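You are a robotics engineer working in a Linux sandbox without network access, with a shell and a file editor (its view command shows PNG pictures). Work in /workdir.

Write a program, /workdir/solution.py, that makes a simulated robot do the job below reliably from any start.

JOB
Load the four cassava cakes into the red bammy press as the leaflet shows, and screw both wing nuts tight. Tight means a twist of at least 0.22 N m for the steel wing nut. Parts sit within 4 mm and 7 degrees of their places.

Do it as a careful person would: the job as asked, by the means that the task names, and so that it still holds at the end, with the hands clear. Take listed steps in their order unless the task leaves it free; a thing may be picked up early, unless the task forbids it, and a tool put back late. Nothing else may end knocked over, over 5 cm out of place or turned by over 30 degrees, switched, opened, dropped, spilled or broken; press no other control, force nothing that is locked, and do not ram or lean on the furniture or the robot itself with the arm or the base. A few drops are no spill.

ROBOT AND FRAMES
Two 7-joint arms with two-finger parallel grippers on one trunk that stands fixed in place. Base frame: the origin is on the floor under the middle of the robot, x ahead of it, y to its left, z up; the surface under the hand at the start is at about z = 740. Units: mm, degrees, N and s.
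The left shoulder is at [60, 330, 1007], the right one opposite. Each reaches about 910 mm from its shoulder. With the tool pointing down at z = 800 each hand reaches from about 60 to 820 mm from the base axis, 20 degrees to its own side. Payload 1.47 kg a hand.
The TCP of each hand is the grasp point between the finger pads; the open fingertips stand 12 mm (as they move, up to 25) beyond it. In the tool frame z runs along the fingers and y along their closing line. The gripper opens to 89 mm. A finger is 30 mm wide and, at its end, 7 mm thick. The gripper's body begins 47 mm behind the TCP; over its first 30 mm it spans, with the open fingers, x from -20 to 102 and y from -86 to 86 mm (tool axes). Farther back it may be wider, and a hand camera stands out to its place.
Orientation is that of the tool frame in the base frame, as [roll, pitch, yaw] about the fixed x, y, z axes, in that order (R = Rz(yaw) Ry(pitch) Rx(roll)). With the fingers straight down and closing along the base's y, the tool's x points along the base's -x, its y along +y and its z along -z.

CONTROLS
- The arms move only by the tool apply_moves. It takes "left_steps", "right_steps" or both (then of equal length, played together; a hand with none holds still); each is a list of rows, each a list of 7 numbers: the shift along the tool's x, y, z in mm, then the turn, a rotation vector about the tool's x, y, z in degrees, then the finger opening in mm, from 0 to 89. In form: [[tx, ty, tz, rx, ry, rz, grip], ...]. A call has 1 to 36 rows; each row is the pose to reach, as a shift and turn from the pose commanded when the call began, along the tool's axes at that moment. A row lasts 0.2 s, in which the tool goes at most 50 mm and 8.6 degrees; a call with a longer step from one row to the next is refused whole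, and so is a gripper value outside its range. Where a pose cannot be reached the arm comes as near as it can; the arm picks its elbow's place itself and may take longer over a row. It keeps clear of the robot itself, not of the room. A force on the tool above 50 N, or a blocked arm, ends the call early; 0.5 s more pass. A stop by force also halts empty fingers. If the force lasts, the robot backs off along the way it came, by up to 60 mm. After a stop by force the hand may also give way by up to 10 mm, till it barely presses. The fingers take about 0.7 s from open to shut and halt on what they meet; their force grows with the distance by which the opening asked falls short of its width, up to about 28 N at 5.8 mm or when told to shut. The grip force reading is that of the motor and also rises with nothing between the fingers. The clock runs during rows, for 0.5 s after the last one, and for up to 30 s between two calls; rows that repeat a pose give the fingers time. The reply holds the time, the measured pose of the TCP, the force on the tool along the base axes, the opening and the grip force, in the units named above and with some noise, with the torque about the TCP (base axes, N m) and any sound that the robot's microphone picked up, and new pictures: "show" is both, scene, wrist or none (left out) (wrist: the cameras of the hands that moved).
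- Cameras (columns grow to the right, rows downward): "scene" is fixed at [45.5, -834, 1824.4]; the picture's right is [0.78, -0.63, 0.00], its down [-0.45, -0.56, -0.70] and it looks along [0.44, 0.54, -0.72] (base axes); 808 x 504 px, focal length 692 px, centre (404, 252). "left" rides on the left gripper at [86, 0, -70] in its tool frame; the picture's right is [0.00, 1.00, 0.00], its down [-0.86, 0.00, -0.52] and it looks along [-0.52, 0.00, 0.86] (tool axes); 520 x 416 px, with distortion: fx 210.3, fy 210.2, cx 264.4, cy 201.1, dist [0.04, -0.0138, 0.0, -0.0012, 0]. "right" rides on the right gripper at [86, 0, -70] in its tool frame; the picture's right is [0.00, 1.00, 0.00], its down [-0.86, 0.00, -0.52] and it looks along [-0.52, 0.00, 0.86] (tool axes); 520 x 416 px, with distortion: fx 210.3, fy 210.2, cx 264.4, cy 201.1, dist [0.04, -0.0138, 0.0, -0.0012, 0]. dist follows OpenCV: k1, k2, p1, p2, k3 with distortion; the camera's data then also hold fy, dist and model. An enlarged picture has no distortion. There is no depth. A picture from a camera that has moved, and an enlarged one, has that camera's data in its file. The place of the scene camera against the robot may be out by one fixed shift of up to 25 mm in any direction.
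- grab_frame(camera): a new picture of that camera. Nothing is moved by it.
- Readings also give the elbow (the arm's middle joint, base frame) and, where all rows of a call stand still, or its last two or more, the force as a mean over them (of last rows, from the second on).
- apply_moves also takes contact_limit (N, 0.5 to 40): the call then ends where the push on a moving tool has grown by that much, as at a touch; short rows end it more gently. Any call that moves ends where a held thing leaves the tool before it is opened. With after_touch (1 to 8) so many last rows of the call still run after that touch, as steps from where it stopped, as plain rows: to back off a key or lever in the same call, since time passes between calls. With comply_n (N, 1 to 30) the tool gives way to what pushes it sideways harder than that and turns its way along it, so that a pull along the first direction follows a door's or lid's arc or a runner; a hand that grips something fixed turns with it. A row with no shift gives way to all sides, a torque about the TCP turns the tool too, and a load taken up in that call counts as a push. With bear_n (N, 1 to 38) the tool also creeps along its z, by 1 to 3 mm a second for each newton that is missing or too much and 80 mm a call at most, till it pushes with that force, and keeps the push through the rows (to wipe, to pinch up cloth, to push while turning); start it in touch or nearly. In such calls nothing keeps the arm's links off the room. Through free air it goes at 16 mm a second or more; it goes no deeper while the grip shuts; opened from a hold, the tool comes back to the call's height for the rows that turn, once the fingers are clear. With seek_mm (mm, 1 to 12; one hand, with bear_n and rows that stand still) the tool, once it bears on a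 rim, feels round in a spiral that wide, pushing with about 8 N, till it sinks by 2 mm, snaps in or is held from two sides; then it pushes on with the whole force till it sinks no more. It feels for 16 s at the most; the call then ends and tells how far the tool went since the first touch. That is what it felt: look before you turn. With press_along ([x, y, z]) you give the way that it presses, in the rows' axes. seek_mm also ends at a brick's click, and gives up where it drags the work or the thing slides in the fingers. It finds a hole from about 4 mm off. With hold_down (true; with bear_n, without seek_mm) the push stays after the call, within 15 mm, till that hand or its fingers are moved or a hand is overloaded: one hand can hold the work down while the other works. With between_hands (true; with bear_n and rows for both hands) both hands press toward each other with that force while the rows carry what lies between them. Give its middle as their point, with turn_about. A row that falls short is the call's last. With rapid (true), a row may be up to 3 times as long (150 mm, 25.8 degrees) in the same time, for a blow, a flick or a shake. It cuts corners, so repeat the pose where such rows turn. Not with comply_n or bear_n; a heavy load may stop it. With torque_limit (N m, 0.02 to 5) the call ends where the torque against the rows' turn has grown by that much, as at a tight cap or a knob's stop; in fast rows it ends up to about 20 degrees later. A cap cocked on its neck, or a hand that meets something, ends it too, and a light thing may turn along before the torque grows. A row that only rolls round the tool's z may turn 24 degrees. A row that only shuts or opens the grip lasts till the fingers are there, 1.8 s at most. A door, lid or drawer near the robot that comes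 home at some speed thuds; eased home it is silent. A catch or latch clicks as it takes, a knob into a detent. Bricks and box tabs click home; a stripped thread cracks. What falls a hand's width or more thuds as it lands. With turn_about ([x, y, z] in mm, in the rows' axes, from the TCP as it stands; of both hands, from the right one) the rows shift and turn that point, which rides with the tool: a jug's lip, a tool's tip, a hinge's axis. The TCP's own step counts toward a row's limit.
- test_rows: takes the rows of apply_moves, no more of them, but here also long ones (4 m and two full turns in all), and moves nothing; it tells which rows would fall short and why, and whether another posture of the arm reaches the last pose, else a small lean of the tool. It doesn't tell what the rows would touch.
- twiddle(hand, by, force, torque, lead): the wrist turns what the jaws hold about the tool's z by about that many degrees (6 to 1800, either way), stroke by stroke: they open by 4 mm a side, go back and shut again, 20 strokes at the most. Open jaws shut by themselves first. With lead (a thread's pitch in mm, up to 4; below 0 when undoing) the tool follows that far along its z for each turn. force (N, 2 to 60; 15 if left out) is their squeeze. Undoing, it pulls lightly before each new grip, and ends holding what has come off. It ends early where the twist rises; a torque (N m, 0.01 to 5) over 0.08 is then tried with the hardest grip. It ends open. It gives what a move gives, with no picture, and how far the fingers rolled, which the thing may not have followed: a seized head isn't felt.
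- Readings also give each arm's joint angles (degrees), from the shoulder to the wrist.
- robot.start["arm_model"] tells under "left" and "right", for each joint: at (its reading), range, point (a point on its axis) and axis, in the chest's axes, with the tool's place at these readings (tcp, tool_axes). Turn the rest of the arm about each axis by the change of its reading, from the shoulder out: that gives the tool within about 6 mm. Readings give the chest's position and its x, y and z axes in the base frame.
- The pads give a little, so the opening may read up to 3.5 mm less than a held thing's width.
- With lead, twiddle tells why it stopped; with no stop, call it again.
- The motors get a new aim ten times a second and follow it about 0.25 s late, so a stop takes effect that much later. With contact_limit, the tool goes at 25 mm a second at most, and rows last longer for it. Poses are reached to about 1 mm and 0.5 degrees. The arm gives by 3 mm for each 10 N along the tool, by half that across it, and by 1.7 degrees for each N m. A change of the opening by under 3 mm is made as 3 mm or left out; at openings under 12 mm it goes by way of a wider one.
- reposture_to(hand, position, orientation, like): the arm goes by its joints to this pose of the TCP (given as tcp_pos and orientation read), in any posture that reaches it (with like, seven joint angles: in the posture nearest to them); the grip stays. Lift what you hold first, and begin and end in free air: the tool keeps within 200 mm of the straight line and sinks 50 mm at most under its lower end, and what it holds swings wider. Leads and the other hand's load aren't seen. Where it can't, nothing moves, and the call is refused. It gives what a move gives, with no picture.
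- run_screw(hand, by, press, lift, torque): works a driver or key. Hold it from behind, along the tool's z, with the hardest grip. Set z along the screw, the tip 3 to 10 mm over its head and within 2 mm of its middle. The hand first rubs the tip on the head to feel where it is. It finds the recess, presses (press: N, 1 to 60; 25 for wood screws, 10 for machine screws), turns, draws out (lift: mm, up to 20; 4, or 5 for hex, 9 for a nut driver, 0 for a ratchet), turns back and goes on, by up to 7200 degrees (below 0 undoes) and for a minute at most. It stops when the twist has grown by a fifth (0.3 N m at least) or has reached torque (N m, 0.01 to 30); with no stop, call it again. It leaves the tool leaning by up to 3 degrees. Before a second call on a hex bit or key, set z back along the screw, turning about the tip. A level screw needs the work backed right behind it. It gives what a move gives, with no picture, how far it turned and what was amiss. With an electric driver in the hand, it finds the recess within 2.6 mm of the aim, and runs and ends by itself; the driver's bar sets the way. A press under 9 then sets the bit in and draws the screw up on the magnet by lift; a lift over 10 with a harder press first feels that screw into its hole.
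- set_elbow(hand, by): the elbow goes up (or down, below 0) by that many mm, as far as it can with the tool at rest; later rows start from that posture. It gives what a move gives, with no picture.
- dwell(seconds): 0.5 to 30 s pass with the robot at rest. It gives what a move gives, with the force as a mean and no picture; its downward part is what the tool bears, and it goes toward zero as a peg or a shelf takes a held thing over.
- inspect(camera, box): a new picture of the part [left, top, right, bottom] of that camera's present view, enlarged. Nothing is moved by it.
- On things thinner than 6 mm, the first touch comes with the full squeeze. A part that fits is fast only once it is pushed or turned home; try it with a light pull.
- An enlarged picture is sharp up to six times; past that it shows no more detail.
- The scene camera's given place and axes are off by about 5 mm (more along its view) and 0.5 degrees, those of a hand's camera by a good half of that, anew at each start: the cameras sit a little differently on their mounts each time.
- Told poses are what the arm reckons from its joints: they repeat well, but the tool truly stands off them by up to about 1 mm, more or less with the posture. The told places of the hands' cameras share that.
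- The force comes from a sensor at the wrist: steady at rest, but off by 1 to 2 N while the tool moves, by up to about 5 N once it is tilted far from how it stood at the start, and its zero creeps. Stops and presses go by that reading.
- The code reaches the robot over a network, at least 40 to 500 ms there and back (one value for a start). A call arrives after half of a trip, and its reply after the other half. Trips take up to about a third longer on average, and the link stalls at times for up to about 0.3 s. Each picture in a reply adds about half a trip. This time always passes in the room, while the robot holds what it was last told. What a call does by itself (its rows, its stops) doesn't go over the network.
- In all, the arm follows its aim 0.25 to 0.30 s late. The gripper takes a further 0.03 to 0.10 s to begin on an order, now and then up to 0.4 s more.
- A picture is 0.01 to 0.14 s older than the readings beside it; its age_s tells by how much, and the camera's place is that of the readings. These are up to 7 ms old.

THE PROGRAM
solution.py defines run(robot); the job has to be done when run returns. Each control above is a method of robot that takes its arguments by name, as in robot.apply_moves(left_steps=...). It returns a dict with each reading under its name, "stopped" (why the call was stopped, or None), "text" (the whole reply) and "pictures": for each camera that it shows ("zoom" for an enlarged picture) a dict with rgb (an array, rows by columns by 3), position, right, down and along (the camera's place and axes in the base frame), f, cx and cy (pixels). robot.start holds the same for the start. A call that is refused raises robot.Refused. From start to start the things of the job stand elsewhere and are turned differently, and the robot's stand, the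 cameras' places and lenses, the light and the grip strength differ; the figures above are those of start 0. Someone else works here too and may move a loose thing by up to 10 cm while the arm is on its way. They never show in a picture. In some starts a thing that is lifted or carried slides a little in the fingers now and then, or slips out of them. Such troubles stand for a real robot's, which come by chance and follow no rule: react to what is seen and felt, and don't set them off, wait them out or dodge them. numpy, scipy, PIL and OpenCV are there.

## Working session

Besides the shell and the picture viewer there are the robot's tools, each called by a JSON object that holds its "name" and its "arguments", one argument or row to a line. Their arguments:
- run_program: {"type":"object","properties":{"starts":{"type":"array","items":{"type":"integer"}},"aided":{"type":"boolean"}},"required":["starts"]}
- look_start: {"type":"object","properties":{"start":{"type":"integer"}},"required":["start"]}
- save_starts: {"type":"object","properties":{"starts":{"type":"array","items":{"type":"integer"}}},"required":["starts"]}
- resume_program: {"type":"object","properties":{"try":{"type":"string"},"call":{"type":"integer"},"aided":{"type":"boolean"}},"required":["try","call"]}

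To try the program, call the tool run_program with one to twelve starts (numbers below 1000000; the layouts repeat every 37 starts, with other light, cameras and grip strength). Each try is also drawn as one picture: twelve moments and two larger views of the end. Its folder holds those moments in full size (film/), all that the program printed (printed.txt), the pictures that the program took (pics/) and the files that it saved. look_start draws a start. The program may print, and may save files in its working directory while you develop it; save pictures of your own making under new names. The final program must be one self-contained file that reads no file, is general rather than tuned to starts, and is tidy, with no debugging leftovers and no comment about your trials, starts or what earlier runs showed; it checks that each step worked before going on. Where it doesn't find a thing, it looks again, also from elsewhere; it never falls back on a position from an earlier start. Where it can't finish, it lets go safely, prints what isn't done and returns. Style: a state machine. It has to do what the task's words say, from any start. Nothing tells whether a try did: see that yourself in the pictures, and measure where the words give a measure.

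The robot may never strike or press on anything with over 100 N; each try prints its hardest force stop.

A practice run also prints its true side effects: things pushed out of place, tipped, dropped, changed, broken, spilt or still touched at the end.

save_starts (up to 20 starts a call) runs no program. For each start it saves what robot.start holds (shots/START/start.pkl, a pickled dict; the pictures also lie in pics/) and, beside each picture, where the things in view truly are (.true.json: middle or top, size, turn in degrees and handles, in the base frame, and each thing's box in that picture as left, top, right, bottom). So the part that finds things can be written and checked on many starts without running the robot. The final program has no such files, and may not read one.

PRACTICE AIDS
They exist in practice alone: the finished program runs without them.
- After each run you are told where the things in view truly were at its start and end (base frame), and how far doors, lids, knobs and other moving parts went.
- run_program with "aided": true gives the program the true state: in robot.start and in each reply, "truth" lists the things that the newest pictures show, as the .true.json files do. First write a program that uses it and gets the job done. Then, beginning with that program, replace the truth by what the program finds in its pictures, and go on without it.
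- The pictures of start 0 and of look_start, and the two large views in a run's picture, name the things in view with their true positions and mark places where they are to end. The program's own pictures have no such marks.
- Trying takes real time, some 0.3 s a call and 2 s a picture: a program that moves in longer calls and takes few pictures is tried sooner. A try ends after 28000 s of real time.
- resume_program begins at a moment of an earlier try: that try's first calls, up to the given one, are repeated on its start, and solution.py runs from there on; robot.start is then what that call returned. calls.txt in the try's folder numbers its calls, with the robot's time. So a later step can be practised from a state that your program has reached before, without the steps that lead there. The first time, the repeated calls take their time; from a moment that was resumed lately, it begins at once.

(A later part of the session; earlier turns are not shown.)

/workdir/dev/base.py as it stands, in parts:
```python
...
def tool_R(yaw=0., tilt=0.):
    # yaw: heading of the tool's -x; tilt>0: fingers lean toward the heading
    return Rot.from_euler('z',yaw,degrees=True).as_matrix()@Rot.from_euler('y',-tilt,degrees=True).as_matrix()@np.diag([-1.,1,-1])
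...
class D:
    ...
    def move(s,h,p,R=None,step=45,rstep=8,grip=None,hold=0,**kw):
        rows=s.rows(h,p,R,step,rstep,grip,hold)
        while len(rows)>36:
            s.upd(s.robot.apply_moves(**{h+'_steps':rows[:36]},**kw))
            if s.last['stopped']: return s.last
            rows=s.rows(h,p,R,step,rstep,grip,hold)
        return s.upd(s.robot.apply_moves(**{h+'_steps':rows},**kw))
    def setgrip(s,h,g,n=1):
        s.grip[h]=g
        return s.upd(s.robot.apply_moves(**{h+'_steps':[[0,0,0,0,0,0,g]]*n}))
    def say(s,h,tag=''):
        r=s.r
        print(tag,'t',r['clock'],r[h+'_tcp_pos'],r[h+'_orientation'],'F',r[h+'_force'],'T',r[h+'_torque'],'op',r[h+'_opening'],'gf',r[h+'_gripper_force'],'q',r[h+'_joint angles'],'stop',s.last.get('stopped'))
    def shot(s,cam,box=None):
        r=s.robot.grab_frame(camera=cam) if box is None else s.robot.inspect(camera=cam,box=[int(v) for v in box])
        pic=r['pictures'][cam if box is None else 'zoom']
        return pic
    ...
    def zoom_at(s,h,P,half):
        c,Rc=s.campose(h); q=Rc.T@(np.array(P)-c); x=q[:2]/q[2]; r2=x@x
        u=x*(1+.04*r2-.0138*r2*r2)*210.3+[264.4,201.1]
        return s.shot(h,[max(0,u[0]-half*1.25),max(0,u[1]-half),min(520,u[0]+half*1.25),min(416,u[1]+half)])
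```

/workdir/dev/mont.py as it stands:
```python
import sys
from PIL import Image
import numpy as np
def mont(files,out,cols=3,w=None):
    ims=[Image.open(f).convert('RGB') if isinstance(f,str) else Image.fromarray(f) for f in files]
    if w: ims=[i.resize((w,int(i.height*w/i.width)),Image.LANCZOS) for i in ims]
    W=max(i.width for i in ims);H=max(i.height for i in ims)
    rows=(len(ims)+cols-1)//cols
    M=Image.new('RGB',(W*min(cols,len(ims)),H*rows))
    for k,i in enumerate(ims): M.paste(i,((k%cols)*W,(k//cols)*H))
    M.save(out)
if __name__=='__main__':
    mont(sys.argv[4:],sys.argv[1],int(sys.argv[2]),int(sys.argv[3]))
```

View /workdir/view/a.png

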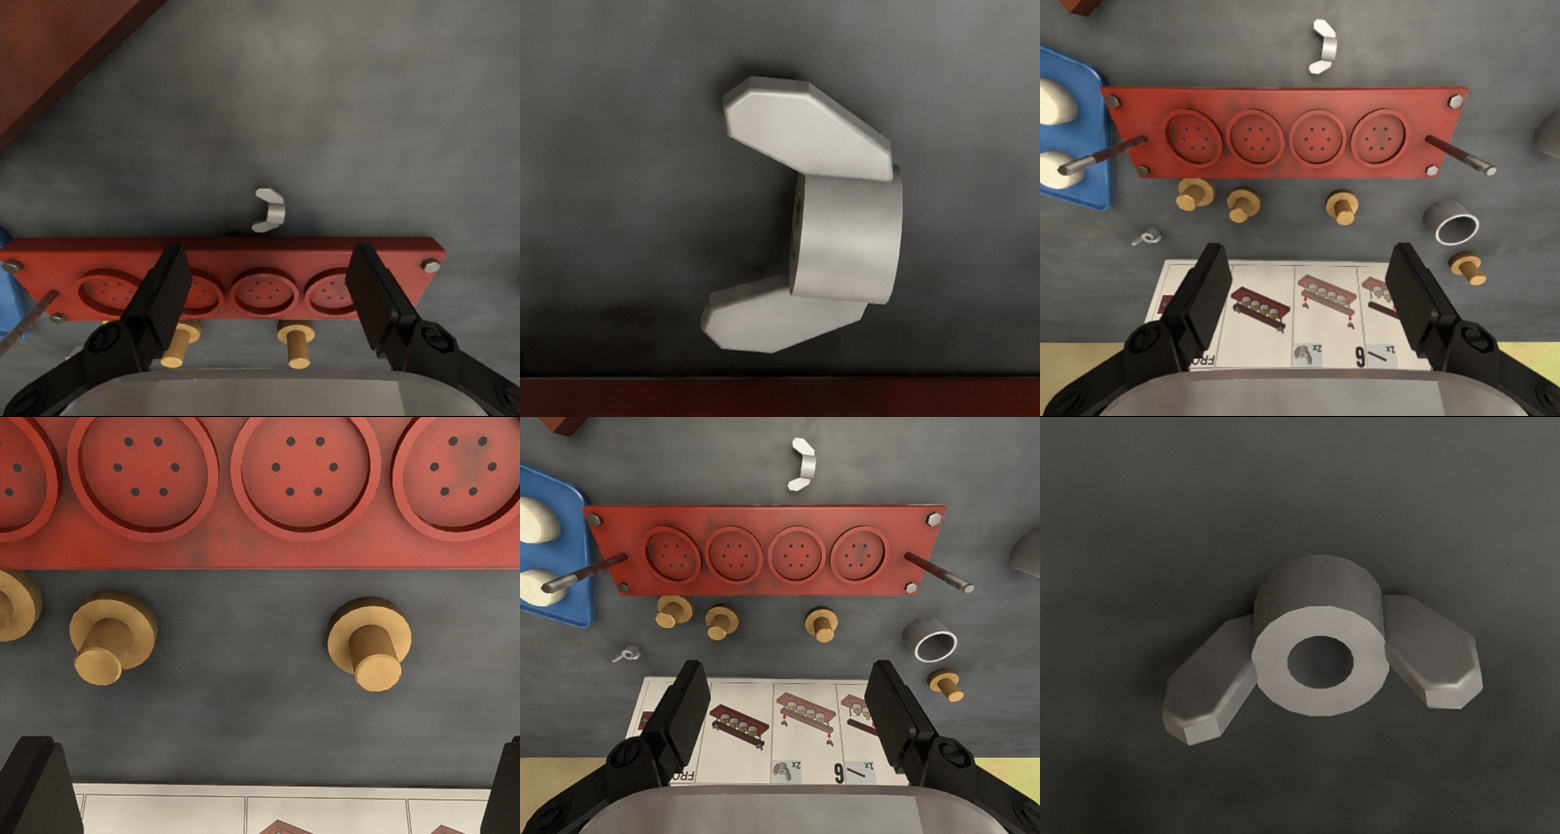

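View /workdir/view/b.png

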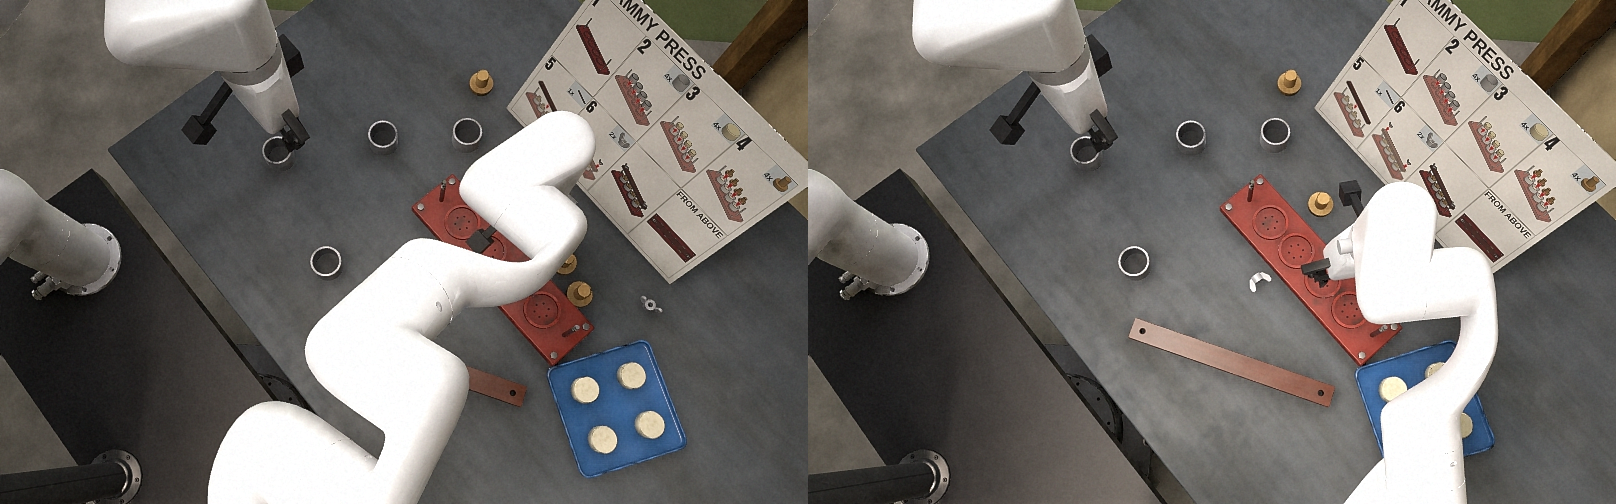

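```bash
cd /workdir; cat > dev/kin.py <<'EOF'
import numpy as np
from scipy.spatial.transform import Rotation as Rot
def rot(axis,deg):
    a=np.radians(deg); x,y,z=axis
    K=np.array([[0,-z,y],[z,0,-x],[-y,x,0]])
    return np.eye(3)+np.sin(a)*K+(1-np.cos(a))*K@K
class Arm:
    def __init__(s,start,h):
        m=start['arm_model'][h]
        C=np.array(start['chest axes'],float).T; c=np.array(start['chest position'],float)
        s.at=np.array(m['at']); s.lo,s.hi=np.array(m['range']).T
        s.pt=np.array(m['point'])@C.T+c; s.ax=np.array(m['axis'])@C.T; s.ax/=np.linalg.norm(s.ax,axis=1)[:,None]
        s.p=C@m['tcp']+c; s.R=C@np.array(m['tool_axes']).T
    def fk(s,q):
        R=np.eye(3); t=np.zeros(3); P=[];A=[]
        for i in range(7):
            P.append(R@s.pt[i]+t); A.append(R@s.ax[i])
            Ri=rot(s.ax[i],q[i]-s.at[i]); t=t+R@(s.pt[i]-Ri@s.pt[i]); R=R@Ri
        return R@s.p+t,R@s.R,np.array(P),np.array(A)
    def ik(s,p,R,q,it=60):
        q=np.array(q,float)
        for _ in range(it):
            p0,R0,P,A=s.fk(q)
            e=np.r_[p-p0,200*Rot.from_matrix(R@R0.T).as_rotvec()]
            if np.linalg.norm(e)<.05: break
            J=np.vstack([np.cross(A,p0-P).T,200*A.T])
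            dq=np.degrees(J.T@np.linalg.solve(J@J.T+25*np.eye(6),e))
            q=np.clip(q+dq*min(1,15/np.abs(dq).max()),s.lo,s.hi)
        return q,np.linalg.norm(e)
EOF
cat > tmp_a.py <<'EOF'
import sys; sys.path.insert(0,'dev')
from kin import *; from base import *
np.set_printoptions(precision=1,suppress=True,linewidth=200)
st=pickle.load(open('shots/11/start.pkl','rb'))
A=Arm(st,'right')
for q in ([62.7, 18.4, -38.6, 116.9, 15.0, 49.6, -164.4],[-12.1, 51.1, 16.4, 68.8, -14.2, 62.1, -174.8],[-41.0, 89.4, 109.8, 96.2, -87.1, 109.7, -4.0]):
    p,R,P,_=A.fk(q); print(p,Rot.from_matrix(R).as_euler('xyz',degrees=True))
for h in ('left','right'):
    A=Arm(st,h); p,R,P,X=A.fk(np.zeros(7)); print(h,p,R,P,X)
for s in range(20):
    st=pickle.load(open(f'shots/{s}/start.pkl','rb')); print(st['left_joint angles'],st['right_joint angles'])
EOF
python3 tmp_a.py
```

```text
[ 514.5 -104.9  859.8] [-180.    -0.1 -179.9]
[ 730.6 -350.7  810.7] [179.8  -0.1 180. ]
[ 600.5 -199.8  899.6] [-180.     0.1   59.8]
left [ -41.1  329.8 1889.5] [[-1.  0. -0.]
 [-0. -1. -0.]
 [-0. -0.  1.]] [[  60.   329.9 1007.1]
 [  60.   329.9 1007.1]
 [  60.   329.9 1300.1]
 [ 112.5  329.9 1300.1]
 [  34.9  329.9 1642.6]
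 [  34.9  329.9 1642.6]
 [ -41.1  329.8 1739.7]] [[ 0.  0. -1.]
 [-0.  1.  0.]
 [ 0.  0. -1.]
 [-0.  1. -0.]
 [ 0. -0. -1.]
 [-0.  1. -0.]
 [ 0.  0. -1.]]
right [ -40.9 -330.1 1889.5] [[-1.  0. -0.]
 [-0. -1. -0.]
 [-0. -0.  1.]] [[  60.2 -330.1 1007.1]
 [  60.2 -330.1 1007.1]
 [  60.2 -330.1 1300.1]
 [ 112.7 -330.  1300.1]
 [  35.2 -330.1 1642.7]
 [  35.2 -330.1 1642.7]
 [ -40.9 -330.1 1739.7]] [[ 0.  0.  1.]
 [-0.  1.  0.]
 [ 0.  0.  1.]
 [-0.  1.  0.]
 [ 0. -0.  1.]
 [-0.  1. -0.]
 [-0. -0.  1.]]
[82.0, -46.1, -40.7, 113.6, -28.8, 102.9, -135.8] [36.3, -7.6, 4.9, 109.3, 0.7, 78.3, -139.0]
[95.1, -34.4, -51.5, 106.9, -26.4, 95.5, -133.7] [92.7, -29.4, -55.2, 117.0, -24.1, 81.6, -135.0]
[31.2, -18.1, -8.7, 121.6, -2.8, 76.3, -156.4] [42.8, -14.1, -4.8, 109.8, -1.1, 84.3, -141.6]
[50.9, -37.6, -28.1, 124.4, -16.7, 89.9, -151.9] [39.3, -6.3, 2.7, 104.3, 0.3, 82.0, -138.1]
[96.5, -37.3, -55.2, 116.7, -29.9, 87.4, -130.6] [58.4, -24.1, -20.1, 113.1, -8.1, 89.7, -140.0]
[71.6, -38.9, -28.9, 118.3, -17.8, 96.7, -133.8] [22.9, -3.8, 3.1, 109.6, 0.2, 74.2, -154.1]
[65.7, -30.7, -26.0, 116.8, -12.6, 91.3, -137.1] [65.1, -27.7, -38.2, 127.1, -17.2, 75.9, -145.5]
[55.8, -10.6, -26.0, 112.0, -4.7, 77.6, -148.8] [63.6, -35.0, -36.8, 126.9, -20.2, 82.7, -145.3]
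[71.5, -27.9, -41.3, 121.5, -18.2, 80.5, -143.2] [66.1, -16.6, -36.5, 118.9, -10.2, 74.8, -146.6]
[30.3, -24.9, -11.3, 120.9, -4.8, 83.6, -159.4] [35.6, -10.9, 3.4, 110.5, 0.6, 80.3, -141.2]
[48.3, -24.1, -13.1, 112.7, -5.3, 90.8, -143.8] [-47.4, -15.2, 3.4, 120.9, 0.9, 74.3, 135.5]
[72.8, -23.5, -42.4, 121.0, -16.1, 77.3, -143.6] [65.7, -22.3, -36.7, 119.9, -13.4, 78.6, -146.2]
[57.7, -32.3, -21.4, 121.6, -11.2, 88.9, -140.5] [57.6, -21.5, -19.0, 111.0, -6.9, 89.2, -140.2]
[38.9, -28.0, -18.3, 116.4, -8.4, 90.3, -157.4] [54.1, -19.3, -16.0, 117.2, -5.4, 81.4, -140.2]
[92.2, -40.2, -50.0, 114.5, -29.7, 93.5, -132.1] [56.8, -20.8, -18.3, 112.3, -6.4, 87.5, -140.1]
[17.6, 2.2, 11.8, 86.8, -0.5, 91.0, -150.6] [67.5, -36.9, -26.6, 117.3, -15.7, 96.4, -136.1]
[89.8, -42.2, -48.1, 115.6, -30.1, 95.0, -132.5] [47.7, -14.4, -9.3, 105.1, -2.3, 89.1, -141.3]
[93.1, -36.3, -49.7, 108.0, -27.1, 96.7, -133.8] [57.1, -22.2, -19.0, 114.0, -7.0, 87.1, -140.1]
[49.9, -17.1, -12.0, 118.0, -3.6, 78.6, -140.9] [88.0, -44.5, -46.6, 117.3, -30.9, 95.7, -132.4]
[50.8, -32.5, -16.8, 119.6, -8.9, 91.7, -143.6] [61.0, -24.3, -22.0, 113.3, -8.9, 89.5, -139.2]
```

```bash
cd /workdir; cat > solution.py <<'EOF'
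import sys,os,time
sys.path.insert(0,'/workdir/dev')
from base import *
def run(robot):
    d=D(robot); h='right'
    def views(tag):
        d.say(h,tag)
        d.shot(h,[0,0,520,416])
    C=np.array([590,-130,758.])
    d.move(h,[620,-120,930],tool_R(0),hold=2); views('a')
    for y in (-280,-200,-130,-60,20): d.zoom_at(h,[590,y,770],50)
    d.move(h,[520,-130,880],tool_R(0),hold=2); views('b')
    for y in (-200,-130,-60): d.zoom_at(h,[590,y,770],50)
    d.move(h,[520,-130,930],tool_R(0),hold=2)
    d.move(h,[590,-230,930],tool_R(-90),hold=2); views('c')
    for y in (-280,-200,-130,-60): d.zoom_at(h,[590,y,770],50)
    d.zoom_at(h,[590,-280,850],35)
    d.move(h,[540,-130,930],tool_R(-180),hold=2); views('d')
    for y in (-200,-130,-60): d.zoom_at(h,[590,y,770],50)
    d.move(h,[590,-30,930],tool_R(-270),hold=2); views('e')
    for y in (-200,-130,-60,20): d.zoom_at(h,[590,y,770],50)
    d.zoom_at(h,[590,20,850],35)
    d.move(h,[540,-130,930],tool_R(-180))
    d.move(h,[540,-130,930],tool_R(-90))
    d.move(h,[520,-280,900],tool_R(0),hold=2); views('f')
    d.zoom_at(h,[590,-280,830],45)
    d.zoom_at(h,[590,-280,860],35)
    d.move(h,[558,-381,850],tool_R(0),hold=2); views('cake')
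    d.zoom_at(h,[558,-381,755],45)
    d.move(h,[558,-381,900],tool_R(0))
    d.move(h,[681,-204,900],tool_R(0),hold=2); views('pl')
    d.zoom_at(h,[681,-204,760],40)
    d.move(h,[372,52,900],tool_R(0),hold=2) if False else None
    d.move(h,[310,-45,860],tool_R(0),hold=2); views('bar')
    d.zoom_at(h,[310,-48,758],40)
    d.zoom_at(h,[372,52,758],45)
    for g in (60,40,20,0):
        d.setgrip(h,g); d.say(h); d.shot(h,[135,120,395,328])
EOF
```

```text
(no output)
```

{"name": "run_program", "arguments": {
  "starts": [11]
}}

```text
start 11: the program crashed; ended at 17 s after 19 calls; force stops 0; side effects: none; picture: runs/004_start11/film.png
truly, at the start (base frame, mm): press ring middle [431.0, 262.0, 758.0], turned 8.0 degrees; cassava cake middle [558.0, -381.0, 755.0], turned -114.0 degrees; wooden plunger middle [799.0, 136.0, 760.0], turned 165.0 degrees; press ring middle [591.0, 166.0, 758.0], turned 109.0 degrees; cassava cake middle [526.0, -454.0, 755.0], turned -114.0 degrees; wooden plunger middle [685.0, -72.0, 760.0], turned -90.0 degrees; press ring middle [372.0, 52.0, 758.0], turned -40.0 degrees; cassava cake middle [632.0, -413.0, 755.0], turned -114.0 degrees; wooden plunger middle [681.0, -204.0, 760.0], turned -52.0 degrees; press ring middle [707.0, 74.0, 758.0], turned -95.0 degrees; cassava cake middle [599.0, -486.0, 755.0], turned -114.0 degrees; wooden plunger middle [663.0, -262.0, 760.0], turned -70.0 degrees; press bar middle [388.0, -177.0, 749.0], turned -59.0 degrees; steel wing nut middle [514.0, -105.0, 749.0], turned -6.0 degrees; steel wing nut middle [740.0, -351.0, 751.0], turned -80.0 degrees; blue enamel tray middle [579.0, -433.0, 746.0], turned -114.0 degrees
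truly, at the end (base frame, mm): press ring middle [431.0, 262.0, 758.0], turned 8.0 degrees; cassava cake middle [558.0, -381.0, 755.0], turned -114.0 degrees; wooden plunger middle [799.0, 136.0, 760.0], turned 165.0 degrees; press ring middle [591.0, 166.0, 758.0], turned 109.0 degrees; cassava cake middle [526.0, -454.0, 755.0], turned -114.0 degrees; wooden plunger middle [685.0, -72.0, 760.0], turned -90.0 degrees; press ring middle [372.0, 52.0, 758.0], turned -40.0 degrees; cassava cake middle [632.0, -413.0, 755.0], turned -114.0 degrees; wooden plunger middle [681.0, -204.0, 760.0], turned -52.0 degrees; press ring middle [707.0, 74.0, 758.0], turned -95.0 degrees; cassava cake middle [599.0, -486.0, 755.0], turned -114.0 degrees; wooden plunger middle [663.0, -262.0, 760.0], turned -70.0 degrees; press bar middle [388.0, -177.0, 749.0], turned -59.0 degrees; steel wing nut middle [514.0, -105.0, 749.0], turned -6.0 degrees; steel wing nut middle [740.0, -351.0, 751.0], turned -80.0 degrees; blue enamel tray middle [579.0, -433.0, 746.0], turned -114.0 degrees
a t 2.3 [619.6, -119.9, 929.9] [-180.0, 0.0, -179.9] F [-0.4, -0.3, -0.1] T [0.06, -0.05, 0.01] op 88.8 gf 0.0 q [52.0, 32.6, -41.4, 86.9, 22.5, 69.1, -173.1] stop None
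b t 7.1 [519.7, -130.2, 880.0] [-180.0, 0.0, 180.0] F [0.1, -0.1, 0.0] T [0.02, 0.02, 0.0] op 88.8 gf 0.1 q [66.6, 16.5, -45.8, 117.1, 14.9, 52.2, -167.3] stop None
c t 14.4 [588.8, -230.4, 930.0] [179.9, 0.2, 89.9] F [-0.1, 0.2, 0.0] T [-0.02, 0.0, 0.0] op 88.8 gf 0.0 q [62.2, 26.1, -60.0, 103.6, 24.7, 64.8, -96.1] stop None
Traceback (most recent call last):
  File "solution.py", line 16, in run
    for y in (-280,-200,-130,-60): d.zoom_at(h,[590,y,770],50)
                                   ~~~~~~~~~^^^^^^^^^^^^^^^^^^
  File "/workdir/dev/base.py", line 46, in zoom_at
    return s.shot(h,[max(0,u[0]-half*1.25),max(0,u[1]-half),min(520,u[0]+half*1.25),min(416,u[1]+half)])
           ~~~~~~^^^^^^^^^^^^^^^^^^^^^^^^^^^^^^^^^^^^^^^^^^^^^^^^^^^^^^^^^^^^^^^^^^^^^^^^^^^^^^^^^^^^^^^
  File "/workdir/dev/base.py", line 37, in shot
    r=s.robot.grab_frame(camera=cam) if box is None else s.robot.inspect(camera=cam,box=[int(v) for v in box])
                                                         ~~~~~~~~~~~~~~~^^^^^^^^^^^^^^^^^^^^^^^^^^^^^^^^^^^^^^
Refused: -20 is not a number from 0 to 416
```

```bash
cd /workdir; python3 - <<'EOF'
import re
s=open('dev/base.py').read()
s=s.replace("        return s.shot(h,[max(0,u[0]-half*1.25)","        u=np.clip(u,[half*1.25,half],[520-half*1.25,416-half])\n        return s.shot(h,[max(0,u[0]-half*1.25)")
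open('dev/base.py','w').write(s)
s=open('solution.py').read()
s=s.replace("[590,-230,930],tool_R(-90)","[590,-300,930],tool_R(-90)").replace("[590,-30,930],tool_R(-270)","[590,20,930],tool_R(-270)")
open('solution.py','w').write(s)
EOF
```

```text
(no output)
```

{"name": "run_program", "arguments": {
  "starts": [11],
  "aided": true
}}

```text
start 11: the program ran to its end; ended at 60 s after 57 calls; force stops 0; side effects: none; picture: runs/005_start11/film.png
truly, at the start (base frame, mm): press ring middle [431.0, 262.0, 758.0], turned 8.0 degrees; cassava cake middle [558.0, -381.0, 755.0], turned -114.0 degrees; wooden plunger middle [799.0, 136.0, 760.0], turned 165.0 degrees; press ring middle [591.0, 166.0, 758.0], turned 109.0 degrees; cassava cake middle [526.0, -454.0, 755.0], turned -114.0 degrees; wooden plunger middle [685.0, -72.0, 760.0], turned -90.0 degrees; press ring middle [372.0, 52.0, 758.0], turned -40.0 degrees; cassava cake middle [632.0, -413.0, 755.0], turned -114.0 degrees; wooden plunger middle [681.0, -204.0, 760.0], turned -52.0 degrees; press ring middle [707.0, 74.0, 758.0], turned -95.0 degrees; cassava cake middle [599.0, -486.0, 755.0], turned -114.0 degrees; wooden plunger middle [663.0, -262.0, 760.0], turned -70.0 degrees; press bar middle [388.0, -177.0, 749.0], turned -59.0 degrees; steel wing nut middle [514.0, -105.0, 749.0], turned -6.0 degrees; steel wing nut middle [740.0, -351.0, 751.0], turned -80.0 degrees; blue enamel tray middle [579.0, -433.0, 746.0], turned -114.0 degrees
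truly, at the end (base frame, mm): press ring middle [431.0, 262.0, 758.0], turned 8.0 degrees; cassava cake middle [558.0, -381.0, 755.0], turned -114.0 degrees; wooden plunger middle [799.0, 136.0, 760.0], turned 165.0 degrees; press ring middle [591.0, 166.0, 758.0], turned 109.0 degrees; cassava cake middle [526.0, -454.0, 755.0], turned -114.0 degrees; wooden plunger middle [685.0, -72.0, 760.0], turned -90.0 degrees; press ring middle [372.0, 52.0, 758.0], turned -40.0 degrees; cassava cake middle [632.0, -413.0, 755.0], turned -114.0 degrees; wooden plunger middle [681.0, -204.0, 760.0], turned -52.0 degrees; press ring middle [707.0, 74.0, 758.0], turned -95.0 degrees; cassava cake middle [599.0, -486.0, 755.0], turned -114.0 degrees; wooden plunger middle [663.0, -262.0, 760.0], turned -70.0 degrees; press bar middle [388.0, -177.0, 749.0], turned -59.0 degrees; steel wing nut middle [514.0, -105.0, 749.0], turned -6.0 degrees; steel wing nut middle [740.0, -351.0, 751.0], turned -80.0 degrees
a t 2.3 [619.6, -119.9, 929.9] [-180.0, 0.0, -179.9] F [-0.4, -0.3, -0.1] T [0.06, -0.05, 0.01] op 88.8 gf 0.0 q [52.0, 32.6, -41.4, 86.9, 22.5, 69.1, -173.1] stop None
b t 7.1 [519.7, -130.2, 880.0] [-180.0, 0.0, 180.0] F [0.1, -0.1, 0.0] T [0.02, 0.02, 0.0] op 88.8 gf 0.1 q [66.6, 16.5, -45.8, 117.1, 14.9, 52.2, -167.3] stop None
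c t 14.4 [589.0, -299.8, 929.9] [-179.9, 0.0, 90.2] F [-0.2, -0.1, 0.0] T [0.01, -0.02, 0.0] op 88.8 gf 0.0 q [56.7, 24.9, -61.5, 105.5, 24.2, 64.4, -103.7] stop None
d t 21.0 [541.1, -131.0, 929.9] [-179.8, -0.2, -0.4] F [0.0, 0.1, -0.1] T [-0.01, 0.01, 0.0] op 88.8 gf 0.0 q [88.1, 38.5, -80.6, 106.7, 40.7, 71.0, -5.0] stop None
e t 26.5 [589.4, 21.2, 929.6] [179.8, -0.3, -90.1] F [0.0, -0.3, 0.0] T [0.05, 0.02, -0.01] op 88.8 gf 0.2 q [73.6, 60.3, -76.8, 70.3, 57.5, 89.1, 97.2] stop None
f t 39.8 [519.4, -279.8, 900.0] [179.9, 0.0, 179.8] F [0.1, -0.3, -0.2] T [0.07, 0.02, 0.02] op 88.8 gf 0.1 q [38.3, 3.7, -32.5, 124.9, 2.6, 52.0, -175.6] stop None
cake t 43.5 [558.5, -381.8, 850.4] [-179.9, -0.1, 179.7] F [0.0, 0.2, 0.2] T [-0.02, 0.0, 0.01] op 88.8 gf 0.1 q [-40.6, 17.9, 36.5, 118.8, -14.4, 47.6, -175.3] stop None
pl t 47.9 [680.3, -203.8, 900.2] [179.8, 0.0, -179.9] F [0.3, 0.1, -0.1] T [0.0, 0.05, 0.01] op 88.8 gf 0.0 q [-17.6, 43.0, 43.2, 77.5, -29.4, 70.8, -152.8] stop None
bar t 51.9 [310.0, -44.9, 859.5] [179.8, 0.1, -179.8] F [0.1, 0.1, -0.1] T [0.0, 0.01, 0.01] op 88.8 gf 0.1 q [-17.4, -18.4, 66.1, 143.9, 23.7, 46.1, -149.5] stop None
 t 54.5 [310.2, -44.9, 859.6] [179.8, 0.0, -179.8] F [0.1, -0.2, 0.0] T [0.05, 0.01, 0.01] op 60.0 gf 0.1 q [-17.4, -18.3, 66.1, 143.9, 23.6, 46.1, -149.5] stop None
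 t 56.2 [310.2, -44.9, 859.6] [179.8, 0.0, -179.8] F [0.2, 0.0, -0.2] T [0.02, 0.03, 0.0] op 40.0 gf 0.1 q [-17.4, -18.3, 66.1, 143.9, 23.6, 46.1, -149.5] stop None
 t 58.0 [310.2, -44.9, 859.6] [179.8, 0.0, -179.8] F [-0.1, -0.2, -0.2] T [0.04, -0.01, 0.01] op 20.0 gf 0.1 q [-17.4, -18.3, 66.1, 143.9, 23.6, 46.1, -149.5] stop None
 t 59.7 [310.2, -44.9, 859.6] [179.8, 0.0, -179.8] F [0.1, 0.1, -0.1] T [0.01, 0.02, 0.0] op 0.0 gf 22.9 q [-17.4, -18.3, 66.1, 143.9, 23.6, 46.1, -149.5] stop None
```

```bash
cd /workdir/runs/005_start11/pics; ls *zoom.png | tr '\n' ' '; python3 ../../../dev/mont.py /workdir/view/a.png 6 330 $(ls *zoom.png | head -24);  python3 ../../../dev/mont.py /workdir/view/b.png 4 450 $(ls *zoom.png | tail -n +25); for f in *zoom.json; do python3 -c "
import json,sys; d=json.load(open('$f')); print('$f',d['f'],d['cx'],d['cy'],d['position'])"; done | head -12
```

```text
002_zoom.png 003_zoom.png 004_zoom.png 005_zoom.png 006_zoom.png 007_zoom.png 010_zoom.png 011_zoom.png 012_zoom.png 013_zoom.png 017_zoom.png 018_zoom.png 019_zoom.png 020_zoom.png 022_zoom.png 023_zoom.png 025_zoom.png 027_zoom.png 028_zoom.png 029_zoom.png 032_zoom.png 033_zoom.png 034_zoom.png 035_zoom.png 036_zoom.png 037_zoom.png 043_zoom.png 044_zoom.png 045_zoom.png 047_zoom.png 048_zoom.png 052_zoom.png 053_zoom.png 056_zoom.png 057_zoom.png 058_zoom.png 060_zoom.png 062_zoom.png 065_zoom.png 067_zoom.png 002_zoom.json 213.1 263.2 201.2 [532.8, -119.7, 1000.1]
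003_zoom.json 890.6 886.7 491.9 [532.8, -119.8, 1000.2]
004_zoom.json 886.1 574.5 488.0 [532.8, -119.8, 1000.2]
005_zoom.json 878.6 300.6 482.0 [532.9, -119.8, 1000.2]
006_zoom.json 882.8 26.7 483.3 [532.8, -119.8, 1000.2]
007_zoom.json 887.5 -287.7 487.8 [532.9, -119.8, 1000.2]
010_zoom.json 213.1 263.2 201.2 [433.4, -130.3, 950.5]
011_zoom.json 881.7 519.7 58.9 [433.5, -130.2, 950.5]
012_zoom.json 878.1 259.2 59.5 [433.5, -130.3, 950.5]
013_zoom.json 881.7 -2.0 58.9 [433.5, -130.2, 950.5]
017_zoom.json 213.1 263.2 201.2 [588.7, -213.6, 1000.7]
018_zoom.json 878.1 255.1 444.9 [588.7, -213.6, 1000.7]Exception ignored on flushing sys.stdout:
BrokenPipeError: [Errno 32] Broken pipe
Exception ignored on flushing sys.stdout:
BrokenPipeError: [Errno 32] Broken pipe
Exception ignored on flushing sys.stdout:
BrokenPipeError: [Errno 32] Broken pipe
Exception ignored on flushing sys.stdout:
BrokenPipeError: [Errno 32] Broken pipe
Exception ignored on flushing sys.stdout:
BrokenPipeError: [Errno 32] Broken pipe
Exception ignored on flushing sys.stdout:
BrokenPipeError: [Errno 32] Broken pipe
Exception ignored on flushing sys.stdout:
BrokenPipeError: [Errno 32] Broken pipe
Exception ignored on flushing sys.stdout:
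BrokenPipeError: [Errno 32] Broken pipe
Exception ignored on flushing sys.stdout:
BrokenPipeError: [Errno 32] Broken pipe
Exception ignored on flushing sys.stdout:
BrokenPipeError: [Errno 32] Broken pipe
Exception ignored on flushing sys.stdout:
BrokenPipeError: [Errno 32] Broken pipe
Exception ignored on flushing sys.stdout:
BrokenPipeError: [Errno 32] Broken pipe
Exception ignored on flushing sys.stdout:
BrokenPipeError: [Errno 32] Broken pipe
Exception ignored on flushing sys.stdout:
BrokenPipeError: [Errno 32] Broken pipe
Exception ignored on flushing sys.stdout:
BrokenPipeError: [Errno 32] Broken pipe
Exception ignored on flushing sys.stdout:
BrokenPipeError: [Errno 32] Broken pipe
Exception ignored on flushing sys.stdout:
BrokenPipeError: [Errno 32] Broken pipe
Exception ignored on flushing sys.stdout:
BrokenPipeError: [Errno 32] Broken pipe
Exception ignored on flushing sys.stdout:
BrokenPipeError: [Errno 32] Broken pipe
Exception ignored on flushing sys.stdout:
BrokenPipeError: [Errno 32] Broken pipe
Exception ignored on flushing sys.stdout:
BrokenPipeError: [Errno 32] Broken pipe
Exception ignored on flushing sys.stdout:
BrokenPipeError: [Errno 32] Broken pipe
Exception ignored on flushing sys.stdout:
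BrokenPipeError: [Errno 32] Broken pipe
Exception ignored on flushing sys.stdout:
BrokenPipeError: [Errno 32] Broken pipe
Exception ignored on flushing sys.stdout:
BrokenPipeError: [Errno 32] Broken pipe
Exception ignored on flushing sys.stdout:
BrokenPipeError: [Errno 32] Broken pipe
Exception ignored on flushing sys.stdout:
BrokenPipeError: [Errno 32] Broken pipe
Exception ignored on flushing sys.stdout:
BrokenPipeError: [Errno 32] Broken pipe
```

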